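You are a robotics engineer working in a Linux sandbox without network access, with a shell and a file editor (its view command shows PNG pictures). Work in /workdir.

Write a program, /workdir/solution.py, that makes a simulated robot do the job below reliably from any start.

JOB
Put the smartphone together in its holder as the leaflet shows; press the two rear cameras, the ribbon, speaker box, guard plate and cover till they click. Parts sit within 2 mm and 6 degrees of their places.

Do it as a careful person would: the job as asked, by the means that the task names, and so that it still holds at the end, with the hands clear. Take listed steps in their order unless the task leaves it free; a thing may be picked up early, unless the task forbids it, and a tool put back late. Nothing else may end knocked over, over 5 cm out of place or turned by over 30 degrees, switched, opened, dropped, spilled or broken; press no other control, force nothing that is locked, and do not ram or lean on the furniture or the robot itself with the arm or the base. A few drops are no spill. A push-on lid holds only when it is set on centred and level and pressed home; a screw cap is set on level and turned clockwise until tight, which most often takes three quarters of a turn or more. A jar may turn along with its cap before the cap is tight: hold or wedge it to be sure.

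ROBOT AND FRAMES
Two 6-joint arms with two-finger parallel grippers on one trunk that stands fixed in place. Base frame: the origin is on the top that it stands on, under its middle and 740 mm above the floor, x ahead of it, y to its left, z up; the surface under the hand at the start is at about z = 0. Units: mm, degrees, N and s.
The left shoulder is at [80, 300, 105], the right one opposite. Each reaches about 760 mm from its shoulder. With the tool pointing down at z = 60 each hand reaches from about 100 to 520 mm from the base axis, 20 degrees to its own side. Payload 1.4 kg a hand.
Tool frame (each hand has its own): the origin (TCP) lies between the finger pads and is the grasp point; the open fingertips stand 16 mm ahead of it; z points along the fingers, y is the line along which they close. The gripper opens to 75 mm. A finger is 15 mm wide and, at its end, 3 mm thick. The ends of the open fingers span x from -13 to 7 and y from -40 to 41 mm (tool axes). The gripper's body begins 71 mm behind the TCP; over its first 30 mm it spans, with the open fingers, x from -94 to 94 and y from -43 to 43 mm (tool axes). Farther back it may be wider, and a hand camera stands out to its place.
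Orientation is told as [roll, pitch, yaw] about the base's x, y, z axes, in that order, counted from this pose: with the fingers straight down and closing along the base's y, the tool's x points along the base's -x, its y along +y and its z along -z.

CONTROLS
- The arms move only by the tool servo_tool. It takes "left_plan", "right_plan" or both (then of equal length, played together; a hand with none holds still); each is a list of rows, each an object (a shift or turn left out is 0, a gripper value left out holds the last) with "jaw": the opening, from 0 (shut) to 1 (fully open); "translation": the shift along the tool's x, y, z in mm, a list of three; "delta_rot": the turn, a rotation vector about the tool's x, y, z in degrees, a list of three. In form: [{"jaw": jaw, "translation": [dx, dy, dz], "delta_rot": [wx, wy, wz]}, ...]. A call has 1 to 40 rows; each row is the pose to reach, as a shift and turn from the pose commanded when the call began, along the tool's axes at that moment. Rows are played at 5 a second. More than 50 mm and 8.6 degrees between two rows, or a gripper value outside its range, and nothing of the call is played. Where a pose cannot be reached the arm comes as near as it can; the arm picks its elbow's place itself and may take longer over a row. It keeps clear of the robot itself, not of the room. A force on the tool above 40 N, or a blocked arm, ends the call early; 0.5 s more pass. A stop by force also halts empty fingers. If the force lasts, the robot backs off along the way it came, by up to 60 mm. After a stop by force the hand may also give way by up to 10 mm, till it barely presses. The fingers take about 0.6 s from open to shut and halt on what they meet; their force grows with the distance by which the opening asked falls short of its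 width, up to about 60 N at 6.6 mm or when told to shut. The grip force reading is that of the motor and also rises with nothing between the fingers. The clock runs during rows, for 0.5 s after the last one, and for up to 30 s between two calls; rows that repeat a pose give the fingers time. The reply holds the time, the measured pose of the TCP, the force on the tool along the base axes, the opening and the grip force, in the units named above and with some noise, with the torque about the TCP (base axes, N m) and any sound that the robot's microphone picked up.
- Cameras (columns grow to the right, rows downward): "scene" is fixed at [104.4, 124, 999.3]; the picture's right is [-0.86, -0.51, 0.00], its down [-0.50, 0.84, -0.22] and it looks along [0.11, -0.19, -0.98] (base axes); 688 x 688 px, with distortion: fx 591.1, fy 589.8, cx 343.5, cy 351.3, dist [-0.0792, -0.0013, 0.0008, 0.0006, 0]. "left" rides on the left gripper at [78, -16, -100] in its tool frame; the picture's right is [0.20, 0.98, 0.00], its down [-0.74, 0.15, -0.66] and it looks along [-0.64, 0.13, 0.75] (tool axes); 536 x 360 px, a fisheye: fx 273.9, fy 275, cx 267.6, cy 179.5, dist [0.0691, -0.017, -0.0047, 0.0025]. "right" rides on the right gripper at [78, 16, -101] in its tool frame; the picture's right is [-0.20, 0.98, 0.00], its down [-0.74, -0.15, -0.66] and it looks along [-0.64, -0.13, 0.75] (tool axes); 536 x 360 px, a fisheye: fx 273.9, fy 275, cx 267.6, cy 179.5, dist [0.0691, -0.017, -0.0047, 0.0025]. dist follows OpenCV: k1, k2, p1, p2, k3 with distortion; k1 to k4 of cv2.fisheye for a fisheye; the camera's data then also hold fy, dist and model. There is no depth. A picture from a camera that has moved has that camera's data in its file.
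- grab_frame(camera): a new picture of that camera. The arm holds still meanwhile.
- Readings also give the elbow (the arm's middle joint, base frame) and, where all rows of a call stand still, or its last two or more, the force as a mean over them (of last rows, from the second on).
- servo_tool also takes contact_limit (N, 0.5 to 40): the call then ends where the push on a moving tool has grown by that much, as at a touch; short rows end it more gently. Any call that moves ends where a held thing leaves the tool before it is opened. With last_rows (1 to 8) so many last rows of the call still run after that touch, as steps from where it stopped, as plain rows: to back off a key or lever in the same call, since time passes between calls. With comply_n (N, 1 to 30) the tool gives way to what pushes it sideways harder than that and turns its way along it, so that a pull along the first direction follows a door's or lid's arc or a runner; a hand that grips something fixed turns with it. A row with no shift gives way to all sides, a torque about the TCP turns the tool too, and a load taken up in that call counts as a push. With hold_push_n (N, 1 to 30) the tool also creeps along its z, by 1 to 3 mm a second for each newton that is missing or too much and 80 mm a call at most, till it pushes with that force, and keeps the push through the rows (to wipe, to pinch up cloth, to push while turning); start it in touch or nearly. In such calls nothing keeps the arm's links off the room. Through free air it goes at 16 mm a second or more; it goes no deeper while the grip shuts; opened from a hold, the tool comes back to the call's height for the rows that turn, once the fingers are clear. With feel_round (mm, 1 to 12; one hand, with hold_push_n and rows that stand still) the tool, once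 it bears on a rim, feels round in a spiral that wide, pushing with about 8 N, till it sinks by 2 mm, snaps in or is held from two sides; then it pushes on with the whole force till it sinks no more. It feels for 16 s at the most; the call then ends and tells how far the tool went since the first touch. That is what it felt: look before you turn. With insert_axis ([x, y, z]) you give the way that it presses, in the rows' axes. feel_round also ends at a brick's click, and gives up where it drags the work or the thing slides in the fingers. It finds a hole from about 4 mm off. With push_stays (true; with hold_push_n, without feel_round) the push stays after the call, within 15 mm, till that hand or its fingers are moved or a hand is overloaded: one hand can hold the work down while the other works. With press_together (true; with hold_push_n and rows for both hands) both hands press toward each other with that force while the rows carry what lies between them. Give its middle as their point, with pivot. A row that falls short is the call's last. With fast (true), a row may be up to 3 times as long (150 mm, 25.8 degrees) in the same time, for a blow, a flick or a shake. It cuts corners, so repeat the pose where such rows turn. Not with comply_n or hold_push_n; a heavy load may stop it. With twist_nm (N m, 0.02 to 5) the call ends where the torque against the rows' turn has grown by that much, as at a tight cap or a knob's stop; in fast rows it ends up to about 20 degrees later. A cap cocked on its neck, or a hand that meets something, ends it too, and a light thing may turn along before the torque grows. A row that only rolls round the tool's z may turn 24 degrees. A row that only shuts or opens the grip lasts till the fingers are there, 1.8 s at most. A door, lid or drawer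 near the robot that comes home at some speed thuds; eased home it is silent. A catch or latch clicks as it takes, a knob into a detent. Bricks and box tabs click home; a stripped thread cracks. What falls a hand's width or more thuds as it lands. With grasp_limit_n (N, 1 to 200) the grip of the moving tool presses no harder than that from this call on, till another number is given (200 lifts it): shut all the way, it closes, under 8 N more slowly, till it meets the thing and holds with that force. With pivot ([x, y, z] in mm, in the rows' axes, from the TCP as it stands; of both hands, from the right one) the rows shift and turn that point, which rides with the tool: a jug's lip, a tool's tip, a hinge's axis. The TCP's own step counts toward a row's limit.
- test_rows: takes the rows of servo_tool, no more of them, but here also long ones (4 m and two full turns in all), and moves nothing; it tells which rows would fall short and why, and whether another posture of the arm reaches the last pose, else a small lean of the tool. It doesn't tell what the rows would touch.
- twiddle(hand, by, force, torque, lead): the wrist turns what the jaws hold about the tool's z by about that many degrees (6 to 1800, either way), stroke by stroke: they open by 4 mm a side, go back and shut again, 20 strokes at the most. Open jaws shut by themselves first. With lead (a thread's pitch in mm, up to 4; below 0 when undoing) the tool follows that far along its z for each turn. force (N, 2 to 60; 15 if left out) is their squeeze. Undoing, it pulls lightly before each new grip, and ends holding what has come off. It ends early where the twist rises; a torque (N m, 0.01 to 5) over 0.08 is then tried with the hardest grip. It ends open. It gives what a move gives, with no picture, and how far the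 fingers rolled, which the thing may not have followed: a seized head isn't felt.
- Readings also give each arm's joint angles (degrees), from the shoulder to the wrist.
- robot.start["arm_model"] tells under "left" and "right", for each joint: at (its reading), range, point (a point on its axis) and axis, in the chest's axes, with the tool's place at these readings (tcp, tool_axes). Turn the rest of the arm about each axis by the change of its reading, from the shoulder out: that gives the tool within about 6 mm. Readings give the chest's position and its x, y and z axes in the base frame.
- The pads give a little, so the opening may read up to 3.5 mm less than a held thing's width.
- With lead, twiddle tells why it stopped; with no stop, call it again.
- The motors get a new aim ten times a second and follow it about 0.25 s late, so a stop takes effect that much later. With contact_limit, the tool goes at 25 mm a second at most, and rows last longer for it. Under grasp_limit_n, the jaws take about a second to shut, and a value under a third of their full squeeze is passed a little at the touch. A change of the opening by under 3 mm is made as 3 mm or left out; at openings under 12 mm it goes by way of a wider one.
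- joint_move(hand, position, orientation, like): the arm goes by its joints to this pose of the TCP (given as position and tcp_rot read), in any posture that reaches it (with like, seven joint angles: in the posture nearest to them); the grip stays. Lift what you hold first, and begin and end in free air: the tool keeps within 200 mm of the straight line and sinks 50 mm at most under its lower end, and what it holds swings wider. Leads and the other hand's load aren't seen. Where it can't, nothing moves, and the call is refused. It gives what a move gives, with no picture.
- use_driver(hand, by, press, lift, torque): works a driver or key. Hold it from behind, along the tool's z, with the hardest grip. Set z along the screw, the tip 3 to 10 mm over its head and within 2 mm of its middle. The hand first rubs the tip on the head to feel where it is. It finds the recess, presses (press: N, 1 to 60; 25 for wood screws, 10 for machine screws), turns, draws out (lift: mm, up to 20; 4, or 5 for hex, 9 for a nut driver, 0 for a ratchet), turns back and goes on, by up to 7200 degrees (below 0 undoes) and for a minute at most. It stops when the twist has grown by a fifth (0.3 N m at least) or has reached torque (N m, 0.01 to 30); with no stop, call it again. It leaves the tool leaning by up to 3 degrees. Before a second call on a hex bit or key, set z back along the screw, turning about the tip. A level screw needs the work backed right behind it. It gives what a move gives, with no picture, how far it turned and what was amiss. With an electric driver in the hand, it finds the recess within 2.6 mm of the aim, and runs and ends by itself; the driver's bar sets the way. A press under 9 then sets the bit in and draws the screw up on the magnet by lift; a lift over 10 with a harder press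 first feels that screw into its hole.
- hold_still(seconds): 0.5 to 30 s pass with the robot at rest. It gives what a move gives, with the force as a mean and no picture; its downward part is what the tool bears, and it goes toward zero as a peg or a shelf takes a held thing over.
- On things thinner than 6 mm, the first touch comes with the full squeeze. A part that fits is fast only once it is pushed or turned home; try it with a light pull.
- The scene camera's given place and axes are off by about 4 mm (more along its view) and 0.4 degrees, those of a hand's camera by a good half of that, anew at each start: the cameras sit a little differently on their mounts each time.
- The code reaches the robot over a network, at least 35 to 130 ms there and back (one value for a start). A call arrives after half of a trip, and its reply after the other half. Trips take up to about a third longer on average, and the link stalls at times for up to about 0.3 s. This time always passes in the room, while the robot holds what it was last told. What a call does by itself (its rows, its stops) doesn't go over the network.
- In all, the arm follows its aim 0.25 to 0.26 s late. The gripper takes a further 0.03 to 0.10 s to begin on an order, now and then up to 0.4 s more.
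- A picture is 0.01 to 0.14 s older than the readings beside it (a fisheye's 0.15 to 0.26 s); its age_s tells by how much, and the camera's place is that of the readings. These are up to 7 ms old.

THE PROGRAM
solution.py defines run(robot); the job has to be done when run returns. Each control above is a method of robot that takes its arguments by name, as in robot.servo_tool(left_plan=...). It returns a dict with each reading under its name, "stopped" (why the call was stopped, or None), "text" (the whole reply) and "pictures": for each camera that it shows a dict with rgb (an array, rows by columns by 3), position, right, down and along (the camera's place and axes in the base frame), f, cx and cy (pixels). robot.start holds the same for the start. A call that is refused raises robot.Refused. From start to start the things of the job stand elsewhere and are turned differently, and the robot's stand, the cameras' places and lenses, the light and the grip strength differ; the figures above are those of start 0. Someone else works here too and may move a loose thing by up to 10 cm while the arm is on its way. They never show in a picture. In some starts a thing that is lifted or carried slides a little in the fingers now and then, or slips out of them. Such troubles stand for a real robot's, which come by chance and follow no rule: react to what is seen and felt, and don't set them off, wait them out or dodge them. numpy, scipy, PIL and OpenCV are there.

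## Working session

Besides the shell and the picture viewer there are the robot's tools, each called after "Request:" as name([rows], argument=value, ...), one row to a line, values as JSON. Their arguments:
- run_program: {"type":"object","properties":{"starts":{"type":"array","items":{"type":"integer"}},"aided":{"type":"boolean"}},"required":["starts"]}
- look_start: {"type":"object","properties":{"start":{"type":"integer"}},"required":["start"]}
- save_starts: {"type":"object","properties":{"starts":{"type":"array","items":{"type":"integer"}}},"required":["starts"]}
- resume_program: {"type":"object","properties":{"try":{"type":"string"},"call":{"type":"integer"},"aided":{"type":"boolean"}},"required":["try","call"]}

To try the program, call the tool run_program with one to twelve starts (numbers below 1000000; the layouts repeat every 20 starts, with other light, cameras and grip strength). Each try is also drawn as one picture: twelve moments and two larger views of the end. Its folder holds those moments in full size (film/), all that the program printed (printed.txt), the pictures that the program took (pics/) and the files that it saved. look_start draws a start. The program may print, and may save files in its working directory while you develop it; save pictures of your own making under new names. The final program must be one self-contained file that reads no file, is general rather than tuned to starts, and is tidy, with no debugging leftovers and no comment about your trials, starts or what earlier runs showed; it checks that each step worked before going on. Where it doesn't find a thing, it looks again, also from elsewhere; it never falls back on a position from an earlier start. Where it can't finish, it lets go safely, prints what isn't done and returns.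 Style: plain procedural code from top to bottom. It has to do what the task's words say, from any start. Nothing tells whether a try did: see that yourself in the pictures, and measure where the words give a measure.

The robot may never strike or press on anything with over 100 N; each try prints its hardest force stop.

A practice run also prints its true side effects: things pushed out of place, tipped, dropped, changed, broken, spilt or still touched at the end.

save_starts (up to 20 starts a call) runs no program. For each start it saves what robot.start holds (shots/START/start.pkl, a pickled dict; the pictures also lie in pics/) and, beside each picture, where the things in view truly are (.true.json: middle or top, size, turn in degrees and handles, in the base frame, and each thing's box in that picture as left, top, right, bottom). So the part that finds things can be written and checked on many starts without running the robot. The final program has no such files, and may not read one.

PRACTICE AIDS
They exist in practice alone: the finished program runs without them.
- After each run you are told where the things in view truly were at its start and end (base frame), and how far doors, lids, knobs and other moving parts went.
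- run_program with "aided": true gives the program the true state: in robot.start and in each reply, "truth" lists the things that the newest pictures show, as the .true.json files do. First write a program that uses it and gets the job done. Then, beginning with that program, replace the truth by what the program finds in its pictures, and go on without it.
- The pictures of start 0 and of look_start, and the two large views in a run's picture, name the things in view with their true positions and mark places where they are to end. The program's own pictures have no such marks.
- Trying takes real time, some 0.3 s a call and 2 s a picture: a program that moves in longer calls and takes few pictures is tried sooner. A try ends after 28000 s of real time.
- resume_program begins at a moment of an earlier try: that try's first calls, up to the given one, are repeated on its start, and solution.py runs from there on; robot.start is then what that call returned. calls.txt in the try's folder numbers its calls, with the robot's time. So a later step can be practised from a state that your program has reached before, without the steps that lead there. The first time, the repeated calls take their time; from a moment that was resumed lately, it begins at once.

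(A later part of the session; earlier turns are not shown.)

```bash
cd /workdir && cat src/30_vision.py src/40_arms.py
```

```text
# ---------------------------------------------------------------- cameras


def project(lens, X):
    """Pixels of points given in the camera's axes."""
    d = lens['dist']
    r = np.hypot(X[..., 0], X[..., 1]) + 1e-9
    if lens['model'] == 'fisheye':
        a = np.arctan2(r, X[..., 2])
        s = a * (1 + a * a * (d[0] + a * a * (d[1] + a * a * (d[2] + a * a * d[3])))) / r
        x, y = X[..., 0] * s, X[..., 1] * s
    else:
        z = np.maximum(X[..., 2], r * 0.7)
        x, y = X[..., 0] / z, X[..., 1] / z
        q = x * x + y * y
        s = 1 + q * (d[0] + q * (d[1] + q * d[4]))
        x, y = x * s + 2 * d[2] * x * y + d[3] * (q + 2 * x * x), y * s + d[2] * (q + 2 * y * y) + 2 * d[3] * x * y
    return np.stack([lens['f'] * x + lens['cx'], lens['fy'] * y + lens['cy']], -1)


def rays_of(lens, pixels):
    """Unit rays through the pixels of a hand camera."""
    d = lens['dist']
    x, y = (pixels[..., 0] - lens['cx']) / lens['f'], (pixels[..., 1] - lens['cy']) / lens['fy']
    r = np.hypot(x, y) + 1e-9
    a = r
    for _ in range(5):
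        a = r / (1 + a * a * (d[0] + a * a * (d[1] + a * a * (d[2] + a * a * d[3]))))
    return np.stack([x / r * np.sin(a), y / r * np.sin(a), np.cos(a)], -1)


def camera_pose(picture):
    T = np.eye(4)
    T[:3, :3] = Rotation.from_matrix(np.array([picture['right'], picture['down'], picture['along']]).T).as_matrix()
    T[:3, 3] = picture['position']
    return T


def sample(image, pixels):
    pixels = pixels.astype(np.float32)
    return cv2.remap(image, pixels[..., 0], pixels[..., 1], cv2.INTER_CUBIC, borderMode=cv2.BORDER_REPLICATE)


def cast(rays, bodies):
    """Colour, distance and body number met by each ray. Bodies are (model, pose in the camera's axes)."""
    shape = rays.shape[:-1]
    rays = rays.reshape(-1, 3)
    colour = np.tile(np.r_[WOOD, 0.0], (len(rays), 1))
    depth, owner = np.full(len(rays), np.inf), np.full(len(rays), -1)
    for number, (body, T) in enumerate(bodies):
        eye, local = inv(T)[:3, 3], rays @ T[:3, :3]
        for s in body['solids']:
            away = s['middle'] - eye
            clear = away @ away - s['radius'] ** 2
            near = np.flatnonzero(local @ away > np.sqrt(clear)) if clear > 0 else np.arange(len(rays))
            if not len(near):
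                continue
            normals = s['planes'][:, :3]
            slope = normals @ local[near].T + 1e-12
            t = -(normals @ eye + s['planes'][:, 3])[:, None] / slope
            entries = np.where(slope < 0, t, -np.inf)
            enter, leave = entries.max(0), np.where(slope > 0, t, np.inf).min(0)
            hit = (enter < leave) & (enter > 0) & (enter < depth[near])
            on_top = normals[entries[:, hit].argmax(0), 2] > 0.9
            depth[near[hit]], owner[near[hit]] = enter[hit], number
            colour[near[hit]] = np.where(on_top[:, None], s['top'], s['side'])
    return colour.reshape(shape + (4,)), depth.reshape(shape), owner.reshape(shape)


# ---------------------------------------------------------------- fitting models to edges

GAMMA = 2.0  # blur acts on the light itself, so bright areas grow at the cost of dark ones


def edge_scores(view, bodies, movers, reach, blur=0.8):
    """How well the picture matches the models across each visible edge point of the bodies `movers`, for
    shifts of up to `reach` pixels."""
    lens = view['lens']
    X = np.concatenate([apply(bodies[k][1], bodies[k][0]['points']) for k in movers])
    along = np.concatenate([bodies[k][0]['tangents'] @ bodies[k][1][:3, :3].T for k in movers])
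    source = np.concatenate([[(k, j) for j in range(len(bodies[k][0]['points']))] for k in movers])
    at = project(lens, X)
    height, width = view['image'].shape[:2]
    keep = np.flatnonzero((at > 4).all(1) & (at < (width - 5, height - 5)).all(1))
    distance = np.linalg.norm(X[keep], axis=1)
    keep = keep[cast(X[keep] / distance[:, None], bodies)[1] > distance - 0.05]
    if len(keep) < 3:
        return None
    X, at, source = X[keep], at[keep], source[keep]
    along = project(lens, X + 0.1 * along[keep]) - at
    along /= np.linalg.norm(along, axis=1, keepdims=True) + 1e-9
    across = along[:, ::-1] * (1, -1)
    step = blur / 2
    half = np.arange(-8.5, 9) * step
    colours = cast(rays_of(lens, at[:, None] + half[:, None] * across[:, None]), bodies)[0]
    colours = np.array([colours[..., :3] * (1 + shine * colours[..., 3:]) for shine in (-0.4, 0.25)])
    own = np.linalg.norm(colours[:, :, 9] - colours[:, :, 8], axis=2)
    expected = np.diff(gaussian_filter1d(colours ** GAMMA, 2.2, axis=2, mode='nearest') ** (1 / GAMMA), axis=2)
    window = np.exp(-0.5 * (np.arange(-8, 9) / 4.0) ** 2)[:, None]
    n = int(np.ceil(reach / step))
    line = at[:, None] + (np.arange(-8.5 - n, 9 + n) * step)[:, None] * across[:, None]
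    seen = sum(sample(view['image'], line + k * blur * along[:, None]) for k in (-1, 0, 1)) / 3
    seen = np.diff(gaussian_filter1d(seen, 2 * np.sqrt(max(0.1, 1 - (0.8 / blur) ** 2)), axis=1, mode='nearest'), axis=1)
    seen = np.lib.stride_tricks.sliding_window_view(seen, 17, axis=1)
    strength = np.sqrt((window * expected ** 2).sum((2, 3))) + 1e-6
    match = (np.einsum('nsck,vnkc->vns', seen, window * expected) / strength[..., None]).max(0)
    energy = np.einsum('nsck,k->ns', seen ** 2, window[:, 0])
    good = ((own > 20) & (strength > 6)).any(0)
    if good.sum() < 3:
        return None
    return {'X': X[good], 'at': at[good], 'across': across[good], 'source': source[good], 'step': step,
            'match': match[good], 'score': (match / np.sqrt(energy + 30))[good]}


def pixel_shifts(view, edges, T):
    """Pixels by which each edge point moves across its edge per mm and degree of pose T, in T's own axes."""
    columns = []
    for unit in np.eye(6) * 0.01:
        moved = apply(T @ pose(unit[:3], unit[3:]) @ inv(T), edges['X'])
        columns.append(((project(view['lens'], moved) - edges['at']) * edges['across']).sum(1) / 0.01)
    return np.array(columns).T


def nearest_peaks(edges, guess, radius):
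    """Shift, in pixels, and score of the best match within `radius` of each guess."""
    match, step = edges['match'], edges['step']
    shifts = (np.arange(match.shape[1]) - match.shape[1] // 2) * step
    peak = np.zeros(match.shape, bool)
    peak[:, 1:-1] = (match[:, 1:-1] >= match[:, :-2]) & (match[:, 1:-1] > match[:, 2:])
    merit = np.where(peak & (edges['score'] > 0.45), edges['score'], 0) * np.maximum(0, 1 - ((shifts - guess[:, None]) / radius) ** 2)
    k, rows = np.clip(merit.argmax(1), 1, len(shifts) - 2), np.arange(len(match))
    a, b, c = (match[rows, k + j] for j in (-1, 0, 1))
    fine = np.clip(0.5 * (a - c) / np.minimum(a - 2 * b + c, -1e-6), -1, 1)
    return shifts[k] + fine * step, np.where(merit[rows, k] > 0, edges['score'][rows, k], 0)


def best_guess(edges, spread, reach):
    """The change of pose, of many tried, under which the most edge points find a match."""
    J, merits = edges['shifts'], np.maximum(edges['score'], 0) ** 2
    scale = np.minimum(spread, reach / 2 / (np.sqrt((J ** 2).mean(0)) + 1e-6))
    best, last, rng = np.zeros((1, 6)), merits.shape[1] - 1, np.random.default_rng(0)
    for shrink in (1, 0.5, 0.25, 0.12):
        tries = np.r_[best, best[rng.integers(len(best), size=1500)] + rng.normal(size=(1500, 6)) * scale * shrink]
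        k = np.clip(np.rint(tries @ J.T / edges['step']).astype(int) + last // 2, 0, last)
        merit = merits[np.arange(len(J)), k].mean(1) - 0.004 * ((tries / spread) ** 2).sum(1)
        best = tries[np.argsort(-merit)[:12]]
    return best[0]


def fit(views, bodies, movers, pivot, spread, reach):
    """The motion of the bodies `movers`, as one, that lays their edges on those of the pictures.

    `spread` is the doubt about their pose (3 x mm, 3 x degrees) in the axes of `pivot`, and `reach` how many pixels
    away edges are sought. Also returns the share of the edge points that were confirmed."""
    spread, total, motion = np.maximum(spread, 1e-3), np.zeros(6), np.eye(4)
    for r in [r for r in (reach, reach / 3) if r > 3.5] + [3.0, 1.6]:
        found = []
        for view in views:
            to_camera = inv(view['camera'])
            posed = [(body, to_camera @ motion @ T if k in movers else to_camera @ T) for k, (body, T) in enumerate(bodies)]
            edges = edge_scores(view, posed + view['blockers'], movers, r + 1, max(0.8, r / 10))
            if edges is not None:
                found.append({**edges, 'shifts': pixel_shifts(view, edges, to_camera @ motion @ pivot)})
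        if not found:
            return motion, 0.0
        edges = {key: np.concatenate([e[key] for e in found]) for key in ('match', 'score', 'shifts')}
        J, edges['step'] = edges['shifts'], found[0]['step']
        change = best_guess(edges, spread, r) if r == reach and r > 3.5 else np.zeros(6)
        for radius in np.geomspace(min(r, 4.0), max(1.0, min(r, 4.0) / 2.5), 5):
            shift, score = nearest_peaks(edges, J @ change, radius * 1.3)
            miss = shift - J @ change
            weight = score ** 3 / (1 + (miss / (radius / 3)) ** 2) / 0.4 ** 2
            normal = J.T @ (weight[:, None] * J) + np.diag(spread ** -2.0)
            change = np.linalg.solve(normal, J.T @ (weight * shift) - total / spread ** 2)
        motion, total = motion @ pivot @ pose(change[:3], change[3:]) @ inv(pivot), total + change
    return motion, np.mean((score > 0.6) & (abs(miss) < 0.7))


# ---------------------------------------------------------------- searching a picture


def hues(image):
    """Red and blue as against green, and brightness, on a scale on which the light only adds a constant."""
    logs = np.log(np.maximum(image, 0) + 20).astype(np.float32)
    return np.dstack([logs[..., 0] - logs[..., 1], logs[..., 2] - logs[..., 1], logs[..., 1] / 2])


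def tints(image, valid, width):
    """The hues of an image as differences from the surroundings."""
    planes = hues(image) * valid[..., None]
    weight = cv2.GaussianBlur(valid.astype(np.float32), (0, 0), width) + 1e-4
    return ((planes - cv2.GaussianBlur(planes, (0, 0), width) / weight[..., None]) * valid[..., None]).astype(np.float32)


def ground_grid(half, step):
    x, y = np.meshgrid(*(np.arange(-int(h / step), int(h / step) + 1) * step for h in half))
    return np.dstack([x, y, np.zeros_like(x)])


def search(view, bodies, area, half, count):
    """Where the bodies, posed about their common origin, are seen within `half` (x, y) of the pose `area` and on
    its plane, in any heading. Returns the poses of the `count` best matches, the best first."""
    size = abs(np.concatenate([apply(T, body['points']) for body, T in bodies])).max(0)
    step = max(0.6, np.sqrt(size[0] * size[1]) / 20)
    grid = ground_grid(size[:2] + 5 * step, step / 3)
    rays = grid - (0, 0, 3000)
    colours, _, owner = cast(rays / np.linalg.norm(rays, axis=2, keepdims=True), [(b, pose((0, 0, -3000)) @ T) for b, T in bodies])
    colours = cv2.GaussianBlur(np.where(owner[..., None] < 0, WOOD, colours[..., :3]), (0, 0), 2.5)
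    reach = int(np.hypot(*size[:2]) / step) + 6
    points = ground_grid(np.array(half) + reach * step, step)
    X = apply(inv(view['camera']) @ area, points + (0, 0, size[2] * 0.7))
    at = project(view['lens'], X)
    height, width = view['image'].shape[:2]
    valid = (at > 1).all(2) & (at < (width - 2, height - 2)).all(2) & (X[..., 2] > 0.4 * np.linalg.norm(X, axis=2))
    if view['blockers']:
        clear = cast(X / np.linalg.norm(X, axis=2, keepdims=True), view['blockers'])[2] < 0
        valid &= cv2.erode(clear.astype(np.uint8), np.ones((3, 3))) > 0
    image = tints(cv2.GaussianBlur(sample(cv2.GaussianBlur(view['image'], (0, 0), 0.8), at), (0, 0), 0.6), valid, 5)
    energy = (image ** 2).sum(2)
    best, heading = -1.0, 0
    for yaw in range(-180, 180, 6):
        spots = apply(flat(0, 0, 0, -yaw), ground_grid([(reach + 0.5) * step] * 2, step))[..., :2] * 3 / step
        inside = (abs(spots) < np.array(grid.shape[1::-1]) // 2).all(2)
        pattern = tints(sample(colours, spots + np.array(grid.shape[1::-1]) // 2), inside, 5)
        own = (pattern ** 2).sum()
        local = np.maximum(cv2.matchTemplate(energy, inside.astype(np.float32), cv2.TM_CCORR), 0)
        score = cv2.matchTemplate(image, pattern, cv2.TM_CCORR) / np.sqrt(own * (local + 0.1 * own))
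        best, heading = np.maximum(best, score), np.where(score > best, yaw, heading)
    found = []
    for _ in range(count):
        row, column = np.unravel_index(best.argmax(), best.shape)
        found.append(area @ flat(*points[row + reach, column + reach], heading[row, column]))
        cv2.circle(best, (int(column), int(row)), int(max(min(size[:2]), 8) / step), -1, -1)
    return found


# ---------------------------------------------------------------- arms

DOWN = np.diag([-1.0, 1.0, -1.0, 1.0])
FULL_GAP = 75.0
STIFFNESS = np.array([1.4, 1.4, 1.4, 0.17, 0.17, 0.17])  # N m per degree


def tool_pose(reply, side):
    T = pose(reply[side + '_position'])
    T[:3, :3] = Rotation.from_euler('xyz', reply[side + '_tcp_rot'], degrees=True).as_matrix()
    return T @ DOWN


def make_arm(robot, side, things):
    spec, chest = robot.start['arm_model'][side], np.array(robot.start['chest position'])
    joints = [k for k, axis in enumerate(spec['axis']) if any(axis)]
    axes, tool = np.array(spec['axis'])[joints], pose(chest + spec['tcp'])
    tool[:3, :3] = Rotation.from_matrix(np.array(spec['tool_axes']).T).as_matrix()
    arm = {'robot': robot, 'side': side, 'things': things, 'sees': {}, 'clicks': 0, 'parked': False, 'tool': tool,
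           'chance': np.random.default_rng(0),
           'axes': axes / np.linalg.norm(axes, axis=1, keepdims=True), 'points': np.array(spec['point'])[joints] + chest,
           'zero': np.array(spec['at'])[joints], 'limits': np.array(spec['range'])[joints]}
    arm['joints'] = arm['zero']
    note(arm, robot.start)
    arm['aim'], arm['trail'] = arm['joints'], {-1: np.zeros(6), 1: np.zeros(6)}
    arm['mount'] = inv(arm['pose']) @ camera_pose(robot.start['pictures'][side])
    return arm


def forward(arm, q):
    """The tool's pose at the joint angles q, and the fingertips' shift and turn per degree of each joint."""
    T, axes, points = np.eye(4), [], []
    for axis, point, angle in zip(arm['axes'], arm['points'], q - arm['zero']):
        axes.append(T[:3, :3] @ axis)
        points.append(apply(T, point))
        step = pose(turn=axis * angle)
        step[:3, 3] = point - step[:3, :3] @ point
        T = T @ step
    T = T @ arm['tool']
    return T, np.c_[np.radians(np.cross(axes, apply(T, (0, 0, TIP)) - points)), axes].T


def inverse(arm, goal, q=None):
    """Joint angles that put the tool at `goal`, or None."""
    if q is None:
        away = goal[:2, 3] - arm['points'][0, :2]
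        heading, sense = np.degrees(np.arctan2(away[1], away[0])), arm['axes'][0, 2]
        q = np.array([heading * sense, 35, 90, 55, 90, wrap(heading - yaw_of(goal @ DOWN)) * sense])
    tip = pose((0, 0, TIP))
    for _ in range(25):
        T, J = forward(arm, q)
        miss = gap_to(goal @ tip, T @ tip)
        if abs(miss).max() < 0.002:
            return np.r_[q[:5], wrap(q[5])]
        step = np.linalg.solve(J.T @ J + 1e-4 * np.eye(6), J.T @ miss)
        q = q + step * min(1, 20 / abs(step).max())
    return None


def friction(arm, q):
    """Degrees by which each joint trails its aim; at the shoulder this grows with the reach."""
    return np.array([0.37, -0.195 * forward(arm, q)[1][2, 1], 0.88, 0.58, 0.68, 0.6])


def from_foot(arm, T):
    """Level distance of a pose from the axis on which the arm stands."""
    return np.linalg.norm(T[:2, 3] - arm['points'][0, :2])


def leeway(arm, q):
    """Degrees, or steps of 3 mm, that the joints keep from their limits and the hand from the arm's own foot."""
    if q is None:
        return -np.inf
    return min((q - arm['limits'][:, 0]).min(), (arm['limits'][:, 1] - q).min(), 2 * (146 - q[2]),
               (from_foot(arm, forward(arm, q)[0] @ arm['mount']) - 82) / 3)


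def clicked(reply):
    return 'snap' in reply['text'] or 'click' in reply['text']


def note(arm, reply):
    side = arm['side']
    arm['pose'], arm['gap'] = tool_pose(reply, side), reply[side + '_finger_gap']
    arm['force'] = np.array(reply.get(side + '_mean force', reply[side + '_contact_force']))
    arm['clicks'] += clicked(reply)
    q = inverse(arm, arm['pose'], arm['joints'])
    arm['joints'] = np.delete(reply[side + '_joint angles'], 2) if q is None else q


def order(arm, control, **arguments):
    """Use one of the robot's controls and take note of its readings."""
    try:
        reply = getattr(arm['robot'], control)(**arguments)
    except arm['robot'].Refused as refusal:
        raise Mishap(refusal)
    note(arm, reply)
    return reply


def play(arm, aims, gap=None, **options):
    """Send the arm through a list of joint aims, a row each.

    Raises Gone if the held part slips out, and Mishap if the move is cut short in any other way."""
    path = [arm['aim']]
    for q in np.clip(aims, *(arm['limits'] + (0.3, -0.3)).T):
        way = gap_to(forward(arm, q)[0], forward(arm, path[-1])[0])
        count = 1 + int(max(np.linalg.norm(way[:3]) / 46, np.linalg.norm(way[3:]) / 8.2))
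        path += list(np.linspace(path[-1], q, count + 1)[1:])
    for first in range(1, len(path), 40):
        start, rows = forward(arm, arm['aim'])[0], []
        for q in path[first:first + 40]:
            step = inv(start) @ forward(arm, q)[0]
            rows.append({'translation': step[:3, 3].tolist(), 'delta_rot': turn_of(step).tolist()})
            if gap is not None:
                rows[-1]['jaw'] = float(np.clip(gap / FULL_GAP, 0, 1))
        reply = order(arm, 'servo_tool', **{arm['side'] + '_plan': rows}, **options)
        trouble = reply['stopped'] or 'out of reach' in reply['text'] and 'out of reach'
        arm['aim'], arm['parked'] = arm['joints'] if trouble else q, False
        if held_by(arm) and ('left the tool' in (trouble or '') or arm['gap'] < arm['grip']['width'] - 2.2):
            raise Gone(held_by(arm))
        if trouble:
            raise Mishap(trouble)


def reset_aim(arm, q):
    """Tell the arm its pose outright, so that the rows that follow start from a known aim."""
    T = forward(arm, q)[0]
    angles = Rotation.from_matrix((T @ DOWN)[:3, :3]).as_euler('xyz', degrees=True)
    order(arm, 'joint_move', hand=arm['side'], position=T[:3, 3].tolist(), orientation=angles.tolist(), like=np.insert(q, 2, 0).tolist())
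    arm['aim'] = q


def steps(arm, start, end, stride):
    """Joint angles from `start` to `end`, with the tool's height changing evenly and no step too long."""
    heights = [forward(arm, q)[0][2, 3] for q in (start, end)]
    count = 1
    while True:
        path, poses = [], [forward(arm, start)[0]]
        for t in np.arange(1, count + 1) / count:
            q = start + (end - start) * t
            T = forward(arm, q)[0]
            T[2, 3] = np.interp(t, (0, 1), heights)
            level = inverse(arm, T, q)
            path.append(level if leeway(arm, level) > 1 else q)
            poses.append(forward(arm, path[-1])[0])
        gaps = np.array([gap_to(a, b) for a, b in zip(poses, poses[1:])])
        excess = max(np.linalg.norm(gaps[:, :3], axis=1).max() / stride, np.linalg.norm(gaps[:, 3:], axis=1).max() / 7.5)
        if excess <= 1:
            return path
        count = max(count + 1, int(np.ceil(count * excess)))


def glide(arm, stops, stride=36.0):
    """Aims that take the arm from where it stands through the stops, each joint led by as much as it trails."""
    aims, lead = [], np.zeros(6)
    here = stuck = arm['joints']
    for stop in stops:
        for q in steps(arm, here, stop, stride):
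            moving = abs(q - stuck) > 0.1
            before, lead = lead, np.where(moving, np.sign(q - stuck) * friction(arm, q), lead)
            aims += [here + lead] * int(abs(lead - before)[1:4].max() > 0.5) + [q + lead]
            here, stuck = q, np.where(moving, q, stuck)
    return aims
```

```bash
cd /workdir && cat src/50_moves.py src/60_seeing.py src/65_finding.py
```

```text
# ---------------------------------------------------------------- moves

CRUISE = 66.0  # height of the TCP on its way
RUN_UP = 7.0  # length of the slow descent that ends a move


def raised(T, by):
    return pose((0, 0, by)) @ T


def drawn_to(arm, T, distance):
    way = T[:2, 3] - arm['points'][0, :2]
    return flat(*way * (distance / np.linalg.norm(way) - 1)) @ T


def within_reach(arm, goal):
    """Joint angles for `goal`, or for the nearest pose that lies more in the middle of the reach and is turned less."""
    distance = from_foot(arm, goal)
    for shift in range(0, 200, 6):
        q = inverse(arm, drawn_to(arm, goal, distance + shift * np.sign(300 - distance)))
        if q is not None:
            q[5] = np.clip(q[5], arm['limits'][5, 0] + 3, arm['limits'][5, 1] - 3)
        if leeway(arm, q) > 2:
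            return q
    return arm['joints']


def route(arm, goal):
    """Stops on the way to `goal`: up to cruising height, round the arm's own foot and down, unless it is close by."""
    way = gap_to(goal, arm['pose'])
    if np.linalg.norm(way[:2]) < 8 + 0.5 * abs(way[2]) and np.linalg.norm(way[3:]) < 10:
        return []
    ends = []
    for T in (arm['pose'], goal):
        above = raised(T, max(0, CRUISE - T[2, 3]))
        ends.append([above] * int(T[2, 3] < CRUISE - 8) + [drawn_to(arm, above, 215)] * int(from_foot(arm, T) < 195))
    return [within_reach(arm, T) for T in ends[0] + ends[1][::-1]]


def travel(arm, goal, gap=None):
    aims = glide(arm, route(arm, goal) + [within_reach(arm, goal)])
    play(arm, aims + aims[-1:] * 2, gap)


def rise(arm, height, gap=None):
    """Lift the tool straight up."""
    aims = glide(arm, [within_reach(arm, raised(arm['pose'], height))], max(2.0, height / 5))
    play(arm, aims + aims[-1:], gap)


def jaws(arm, gap, rows=3, **options):
    play(arm, [arm['joints']] * rows, gap, **options)


def run_up(arm, q):
    """A joint motion that brings the fingertips straight down to q, and in which every joint turns."""
    J = forward(arm, q)[1][:3]
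    options = []
    for elbow in (-1.2, 1.2):
        turn = np.array([1.0, 0, elbow, 0, 0, 1.0])
        turn[[1, 3, 4]] = np.linalg.solve(J[:, [1, 3, 4]], (0, 0, -RUN_UP) - J @ turn)
        options.append(turn)
    return max(options, key=lambda turn: min(abs(turn[[1, 3]])))


def leaning_to(arm, goal):
    """Joint angles for `goal`, with the hand leaning a little about the fingertips if a joint is at its limit."""
    tip = apply(goal, (0, 0, TIP))
    axis = np.cross((0, 0, 1), tip - arm['points'][0])
    for angle in sorted(range(-7, 8), key=abs):
        q = inverse(arm, pose(tip, axis * angle / np.linalg.norm(axis)) @ pose(-tip) @ goal)
        if leeway(arm, q) > 2:
            return q
    raise Mishap('out of reach')


def settle(arm, goal, gap=None, learn=0.7):
    """Come down on `goal` slowly and with all joints turning the same way each time, so friction and play repeat."""
    q = leaning_to(arm, goal)
    turn = run_up(arm, q)
    lead, trail = np.sign(turn) * friction(arm, q), arm['trail'][np.sign(turn[2])]
    ramp = [q - turn - lead + trail] * 2 + [q - turn * t + lead + trail for t in (1.15, 0.92, 0.69, 0.46, 0.23, 0, 0)]
    stops = route(arm, raised(goal, RUN_UP)) + [q - turn] * int(np.linalg.norm(gap_to(goal, arm['pose'])[:3]) > 6)
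    play(arm, glide(arm, stops) + ramp, gap)
    trail += learn * np.clip(q - arm['joints'], -1, 1)


def lean(arm, force):
    """Joint offsets with which the fingertips push with `force` (N along the base's axes)."""
    torque = np.degrees(forward(arm, arm['joints'])[1][:3].T @ force) / 1000
    return torque / STIFFNESS + np.sign(torque) * friction(arm, arm['joints']) * (0, 1, 1, 0, 0, 0)


def ease(arm, aim, rows=4, **options):
    """Shift the aim slowly to `aim` and stay there a moment."""
    play(arm, list(np.linspace(arm['aim'], aim, rows + 1)[1:]) + [aim] * 2, **options)


def back_off(arm):
    """After a mishap, bring the hand up into free air."""
    if not arm['parked']:
        try:
            rise(arm, max(CRUISE + 5 - arm['pose'][2, 3], 5))
            reset_aim(arm, within_reach(arm, arm['pose']))
        except (Mishap, Gone):
            pass


def park(arm):
    """Draw the hand in and swing it out to its own side, clear of the other arm and of the scene camera's view."""
    if not arm['parked']:
        x, y = arm['points'][0, :2]
        heading = np.degrees(np.arctan2(arm['pose'][1, 3] - y, arm['pose'][0, 3] - x))
        drawn_in, aside = (flat(x, y, 0, angle) @ flat(210, 0, 130) @ DOWN for angle in (heading, np.sign(y) * 55))
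        play(arm, glide(arm, route(arm, drawn_in) + [within_reach(arm, drawn_in), within_reach(arm, aside)]))
        reset_aim(arm, within_reach(arm, aside))
        arm['parked'] = True


def clear_way(arms, arm):
    for other in arms:
        if other is not arm:
            park(other)


# ---------------------------------------------------------------- keeping track of things
# things[name] is (what it lies on or the side of the hand that holds it, its pose there). What stands on the table
# has no entry; each arm keeps its own pose for it in arm['sees'], since the two arms' readings err differently.


def where(arm, name):
    if name == arm['side']:
        return arm['pose']
    if name not in arm['things']:
        return arm['sees'][name]
    parent, T = arm['things'][name]
    return where(arm, parent) @ T


def lineage(arm, name):
    return [name] + (lineage(arm, arm['things'][name][0]) if name in arm['things'] else [])


def put(arm, name, T, parent=None):
    """Record that `name` was seen at pose T, on `parent` or where it was before."""
    if parent is None and name not in arm['things']:
        arm['sees'][name] = T
    else:
        parent = parent or arm['things'][name][0]
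        arm['things'][name] = (parent, inv(where(arm, parent)) @ T)


def held_by(arm):
    return next((name for name, (parent, _) in arm['things'].items() if parent == arm['side']), None)


def hand_bodies(arm):
    T = inv(arm['mount'])
    return [(FINGERS[side], T @ pose((0, side * arm['gap'] / 2, 0))) for side in (-1, 1)] + [(PALM, T)]


def view_of(picture, camera, blockers=()):
    return {'lens': picture, 'image': picture['rgb'].astype(np.float32), 'camera': camera, 'blockers': list(blockers)}


def look(arm):
    reply = arm['robot'].grab_frame(camera=arm['side'])
    arm['clicks'] += clicked(reply)
    arm['view'] = view_of(reply['pictures'][arm['side']], arm['pose'] @ arm['mount'], hand_bodies(arm))
    return arm['view']


def find_fingers(arm, picture):
    """Set the camera's place on the hand from where the open fingers stand in its picture."""
    motion, share = fit([view_of(picture, np.eye(4))], hand_bodies(arm), [0, 1, 2], inv(arm['mount']),
                        np.array([3, 3, 3, 0.25, 0.25, 0.25]), 20)
    if share > 0.6:
        arm['mount'] = arm['mount'] @ inv(motion)
    return share


def track(arm, views, name, station, spread, reach=3.0, pivot=None):
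    """Fit `name`, with all that lies on it, to pictures of `station`. Returns its pose and the share confirmed."""
    names = [n for n in SHAPES if lineage(arm, n)[-1] in (station, arm['side'])]
    movers = [k for k, n in enumerate(names) if name in lineage(arm, n)]
    motion, share = fit(views, [(SHAPES[n], where(arm, n)) for n in names], movers,
                        where(arm, name) if pivot is None else pivot, np.array(spread, float), reach)
    return motion @ where(arm, name), share


def likeness(arm, view, name):
    """From -1 to 1: how much more the picture looks as it would with a part where it is thought to be than without."""
    station, size, to_camera = lineage(arm, name)[-1], abs(SHAPES[name]['points']).max(0), inv(view['camera'])
    step = max(0.5, size[0] / 30)
    X = apply(to_camera @ where(arm, name), ground_grid(size[:2] + 8, step) + (0, 0, size[2] / 2))
    seen, misses = hues(sample(view['image'], project(view['lens'], X))), []
    for without in (None, name):
        bodies = [(body, to_camera @ where(arm, station) @ T) for body, T in group(arm, station, without)]
        drawn = cast(X / np.linalg.norm(X, axis=2, keepdims=True), bodies + view['blockers'])[0][..., :3]
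        misses.append(seen - hues(cv2.GaussianBlur(drawn ** GAMMA, (0, 0), 0.5 / step) ** (1 / GAMMA)))
    weight = np.linalg.norm(misses[0] - misses[1], axis=2)
    errors = [(weight * np.linalg.norm(miss - np.median(miss, axis=(0, 1)), axis=2)).sum() for miss in misses]
    return (errors[1] - errors[0]) / (sum(errors) + 1e-6)


def sight(arm, view, station, doubt):
    """Update the pose of a station from a picture; `doubt` (mm) is how far it may have seemed to move."""
    pivot = pose(apply(arm['pose'], (0, 0, TIP)))
    for wider in [doubt] + [more for more in (12, 25) if more > doubt]:
        T, share = track(arm, [view], station, station, [wider] * 3 + [wider / 3] * 3, min(2.5 * wider + 1, 45), pivot)
        if share > 0.5:
            put(arm, station, T)
            break
    return share


def observe(arm, base, doubt):
    """Take a picture and update the pose of the station that `base` belongs to. Raises Gone if it is gone."""
    view, station = look(arm), lineage(arm, base)[-1]
    if sight(arm, view, station, doubt) <= 0.5:
        raise Gone(station)
    if station == 'holder':
        put(arm, 'frame', track(arm, [view], 'frame', station, (0.15, 0.15, 0.01, 0.01, 0.01, 0.15))[0])
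    return view


def first_things():
    things = {name: (rest, flat(*place)) for name, (rest, place, _) in ON_REST.items()}
    return {**things, 'frame': ('holder', np.eye(4))}


def on_station(arm, name):
    """The pose of a thing in the axes of its station."""
    parent, T = arm['things'].get(name, (None, np.eye(4)))
    return on_station(arm, parent) @ T if parent else T


def group(arm, station, without=None):
    """The bodies of a station, posed about its origin."""
    return [(SHAPES[n], on_station(arm, n)) for n in SHAPES if lineage(arm, n)[-1] == station and without not in lineage(arm, n)]


def height_over(bodies, points):
    """How high points stand over the bodies below them, or over the table."""
    eye = pose((0, 0, -1e5))
    X = apply(eye, points)
    distance = np.linalg.norm(X, axis=1)
    depth = cast(X / distance[:, None], [(body, eye @ T) for body, T in bodies])[1]
    return np.minimum(depth - distance, points[:, 2])


def headroom(bodies, tool, gaps, margin=0.5):
    """Height of the fingers over the bodies, with the tool at a pose among them and any of these openings."""
    points = [(x, side * (gap / 2 + y), TIP - up)
              for up in (0, 1, 2, 4, 7) for gap in gaps for side in (-1, 1)
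              for x in np.linspace(-3.8 - 1.16 * up - margin, 6.5 + margin, 14 + 2 * up)
              for y in np.linspace(-margin, 2.7 + 0.2 * up + margin, 6)]
    return height_over(bodies, apply(tool, points)).min()


def confirm(arm, views, name, spread, reach):
    """Update the pose of a part from pictures. Raises Gone if it isn't there."""
    T, share = track(arm, views, name, lineage(arm, name)[-1], spread, reach)
    put(arm, name, T)
    like = np.mean([likeness(arm, view, name) for view in views])
    if like < 0.1 or share + like < 0.6:
        raise Gone(name)
    return share, like


def examine(arm, name, spread, reach=4):
    """Look at a part from two sides and update its pose."""
    first = observe(arm, name, 5)
    seen_from = inv(where(arm, arm['things'][name][0])) @ first['camera']
    above = flat(*where(arm, name)[:3, 3] + (0, 0, 30 + TIP), yaw_of(arm['pose'] @ DOWN))
    travel(arm, max((above @ flat(0, 0, 0, turn) @ DOWN for turn in (-70, 70)), key=lambda T: leeway(arm, inverse(arm, T))))
    second = observe(arm, name, 8)
    first['camera'] = where(arm, arm['things'][name][0]) @ seen_from
    return confirm(arm, [first, second], name, spread, reach)


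# ---------------------------------------------------------------- finding things

TABLE = flat(300, -100), (250, 550)  # middle and half sides of the part of the table that the arms can reach
STATIONS = ('small rest', 'holder', 'rear cover', 'large rest')


def upright(T):
    return flat(T[0, 3], T[1, 3], 0, yaw_of(T))


def overlook(arms, spot, height):
    """Hold a hand over a spot of the table, or as near to it as it gets. Returns that arm and its picture."""
    arm = min(arms, key=lambda arm: from_foot(arm, flat(*spot[:2])) + 60 * arm['parked'] - 2000 * bool(held_by(arm)))
    clear_way(arms, arm)
    x, y = arm['points'][0, :2]
    above = flat(*spot[:2], height, np.degrees(np.arctan2(spot[1] - y, spot[0] - x))) @ DOWN
    travel(arm, drawn_to(arm, above, np.clip(from_foot(arm, above) + 15, 200, 420)), None if held_by(arm) else FULL_GAP)
    return arm, look(arm)


def spot_station(arms, station, spot, half):
    """Look for a station within `half` mm of a spot and, if it is there, tell both arms its pose."""
    arm, view = overlook(arms, spot, 115)
    best = 0.65, None
    for T in search(view, group(arm, station), flat(*spot[:2]), (half, half), 2):
        for turned in (T, T @ flat(0, 0, 0, 180)):
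            trial = {**arm, 'sees': {station: turned}}
            share, seen = sight(trial, view, station, 12), trial['sees'][station]
            if share > best[0] and tilt_of(seen) < 25 and abs(seen[2, 3]) < 40:
                best = share, seen
    if best[1] is not None:
        for each in arms:
            each['sees'][station] = best[1] if each is arm else upright(best[1])
    return best[1] is not None


def lying_pose(bodies, name, T):
    """How a part comes to lie on the bodies when it is let down from the pose T."""
    points = SHAPES[name]['points']
    half, low = abs(points[:, :2]).max(0) - 0.7, points[:, 2].min()
    sole = np.array([(x, y, 0) for x in np.linspace(-1, 1, 11) for y in np.linspace(-1, 1, 11)]) * np.r_[half, 0]
    ground = 50 - height_over(bodies, apply(upright(T), sole) + (0, 0, 50))
    z, dx, dy = linprog((1, 0, 0), -np.c_[np.ones(len(sole)), sole[:, :2]], -ground, bounds=[(0, 50), (-1, 1), (-1, 1)]).x
    return upright(T) @ pose((0, 0, z - low), np.degrees(np.arctan((dy, -dx, 0))))


def spot_part(arms, name, spot, half):
    """Look for a loose part within `half` mm of a spot and, if it is there, record how it lies and near what."""
    arm, view = overlook(arms, spot, 80)
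    things, eye, heading = arm['things'], view['camera'][:3, 3], yaw_of(arm['sees'][name])

    def apart(station, point):
        outside = abs(apply(inv(where(arm, station)), point)[:2]) - abs(SHAPES[station]['points'][:, :2]).max(0)
        return np.linalg.norm(np.maximum(outside, 0))

    near = [s for s in STATIONS if s not in things and apart(s, np.r_[spot[:2], 0]) < half + 70]
    near = sorted((s for s in near if sight(arm, view, s, 12) > 0.5), key=lambda s: apart(s, np.r_[spot[:2], 0]))
    if not near:
        return False
    area = where(arm, near[0]) @ flat(*apply(inv(where(arm, near[0])), np.r_[spot[:2], 0])[:2])
    best = 0.75, None, None
    for T in search(view, [(SHAPES[name], np.eye(4))], area, (half, half), 6):
        station = min(near, key=lambda s: apart(s, T[:3, 3]))
        bodies, to_station = group(arm, station), inv(where(arm, station))
        ray = apply(to_station, np.linspace(T[:3, 3], eye, 400)[:60])
        point = ray[np.flatnonzero(np.r_[True, height_over(bodies, ray[1:]) < 0])[-1]]
        for turn in (0, 90, 180, 270):
            lying = lying_pose(bodies, name, flat(*point, yaw_of(to_station @ T) + turn))
            if any(np.linalg.norm(gap_to(lying, other)[:2]) < 4 and lying[2, 3] > other[2, 3]
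                   for body, other in bodies if abs(body['points']).max() < 8):
                continue
            trial = {**arm, 'things': {**things, name: (station, lying)}}
            seen, share = track(trial, [view], name, station, (2, 2, 0.7, 3, 3, 6), 7)
            put(trial, name, seen)
            merit = share + likeness(trial, view, name) - abs(wrap(yaw_of(seen) - heading)) / 1200 if share > 0.35 else 0
            if merit > best[0]:
                best = merit, station, seen
    if best[1] is None:
        return False
    put(arm, name, best[2], best[1])
    try:
        travel(arm, flat(*best[2][:3, 3] + (0, 0, 30 + TIP), yaw_of(arm['pose'] @ DOWN)) @ DOWN)
        examine(arm, name, (1, 1, 0.5, 2, 2, 4))
    except Gone:
        del things[name]
        return False
    return True


def places_to_look(arms, name):
    """Spots at which to look for a thing, and how far round them: where it was last seen, where the scene camera
    seems to show it, and then all over the table."""
    last = arms[0]['sees'].get(name)
    if last is not None:
        yield last[:3, 3], 130 if name in STATIONS else 70
    if name not in STATIONS:
        yield apply(where(arms[0], ON_REST[name][0]), ON_REST[name][1]), 70
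        for angle in np.radians((0, 90, 180, 270)):
            yield last[:2, 3] + 75 * np.array([np.cos(angle), np.sin(angle)]), 70
    if abs(SHAPES[name]['points']).max() > 20:
        for arm in arms:
            park(arm)
        picture = arms[0]['robot'].grab_frame(camera='scene')['pictures']['scene']
        for T in search(view_of(picture, camera_pose(picture)), group(arms[0], name), *TABLE, 3):
            yield T[:3, 3], 60
    step = 200 if name in STATIONS else 120
    spots = [(x, y) for x in range(180, 450, step) for y in range(-560, 480, step)]
    for spot in sorted(spots, key=lambda spot: np.linalg.norm(spot - (TABLE[0] if last is None else last)[:2, 3])):
        yield spot, 0.65 * step


def find(arms, name):
    """Find a station, or a part that has gone astray. False if it is nowhere to be seen."""
    for spot, half in places_to_look(arms, name):
        if (spot_station if name in STATIONS else spot_part)(arms, name, spot, half):
            for arm in arms if name not in STATIONS else ():
                del arm['sees'][name]
            return True
    return False


def lose(arms, name):
    """Record that a thing is no longer where it was thought to be."""
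    last = upright(where(min(arms, key=lambda arm: arm['parked']), name))
    arms[0]['things'].pop(name, None)
    for arm in arms:
        arm['sees'][name] = last
```

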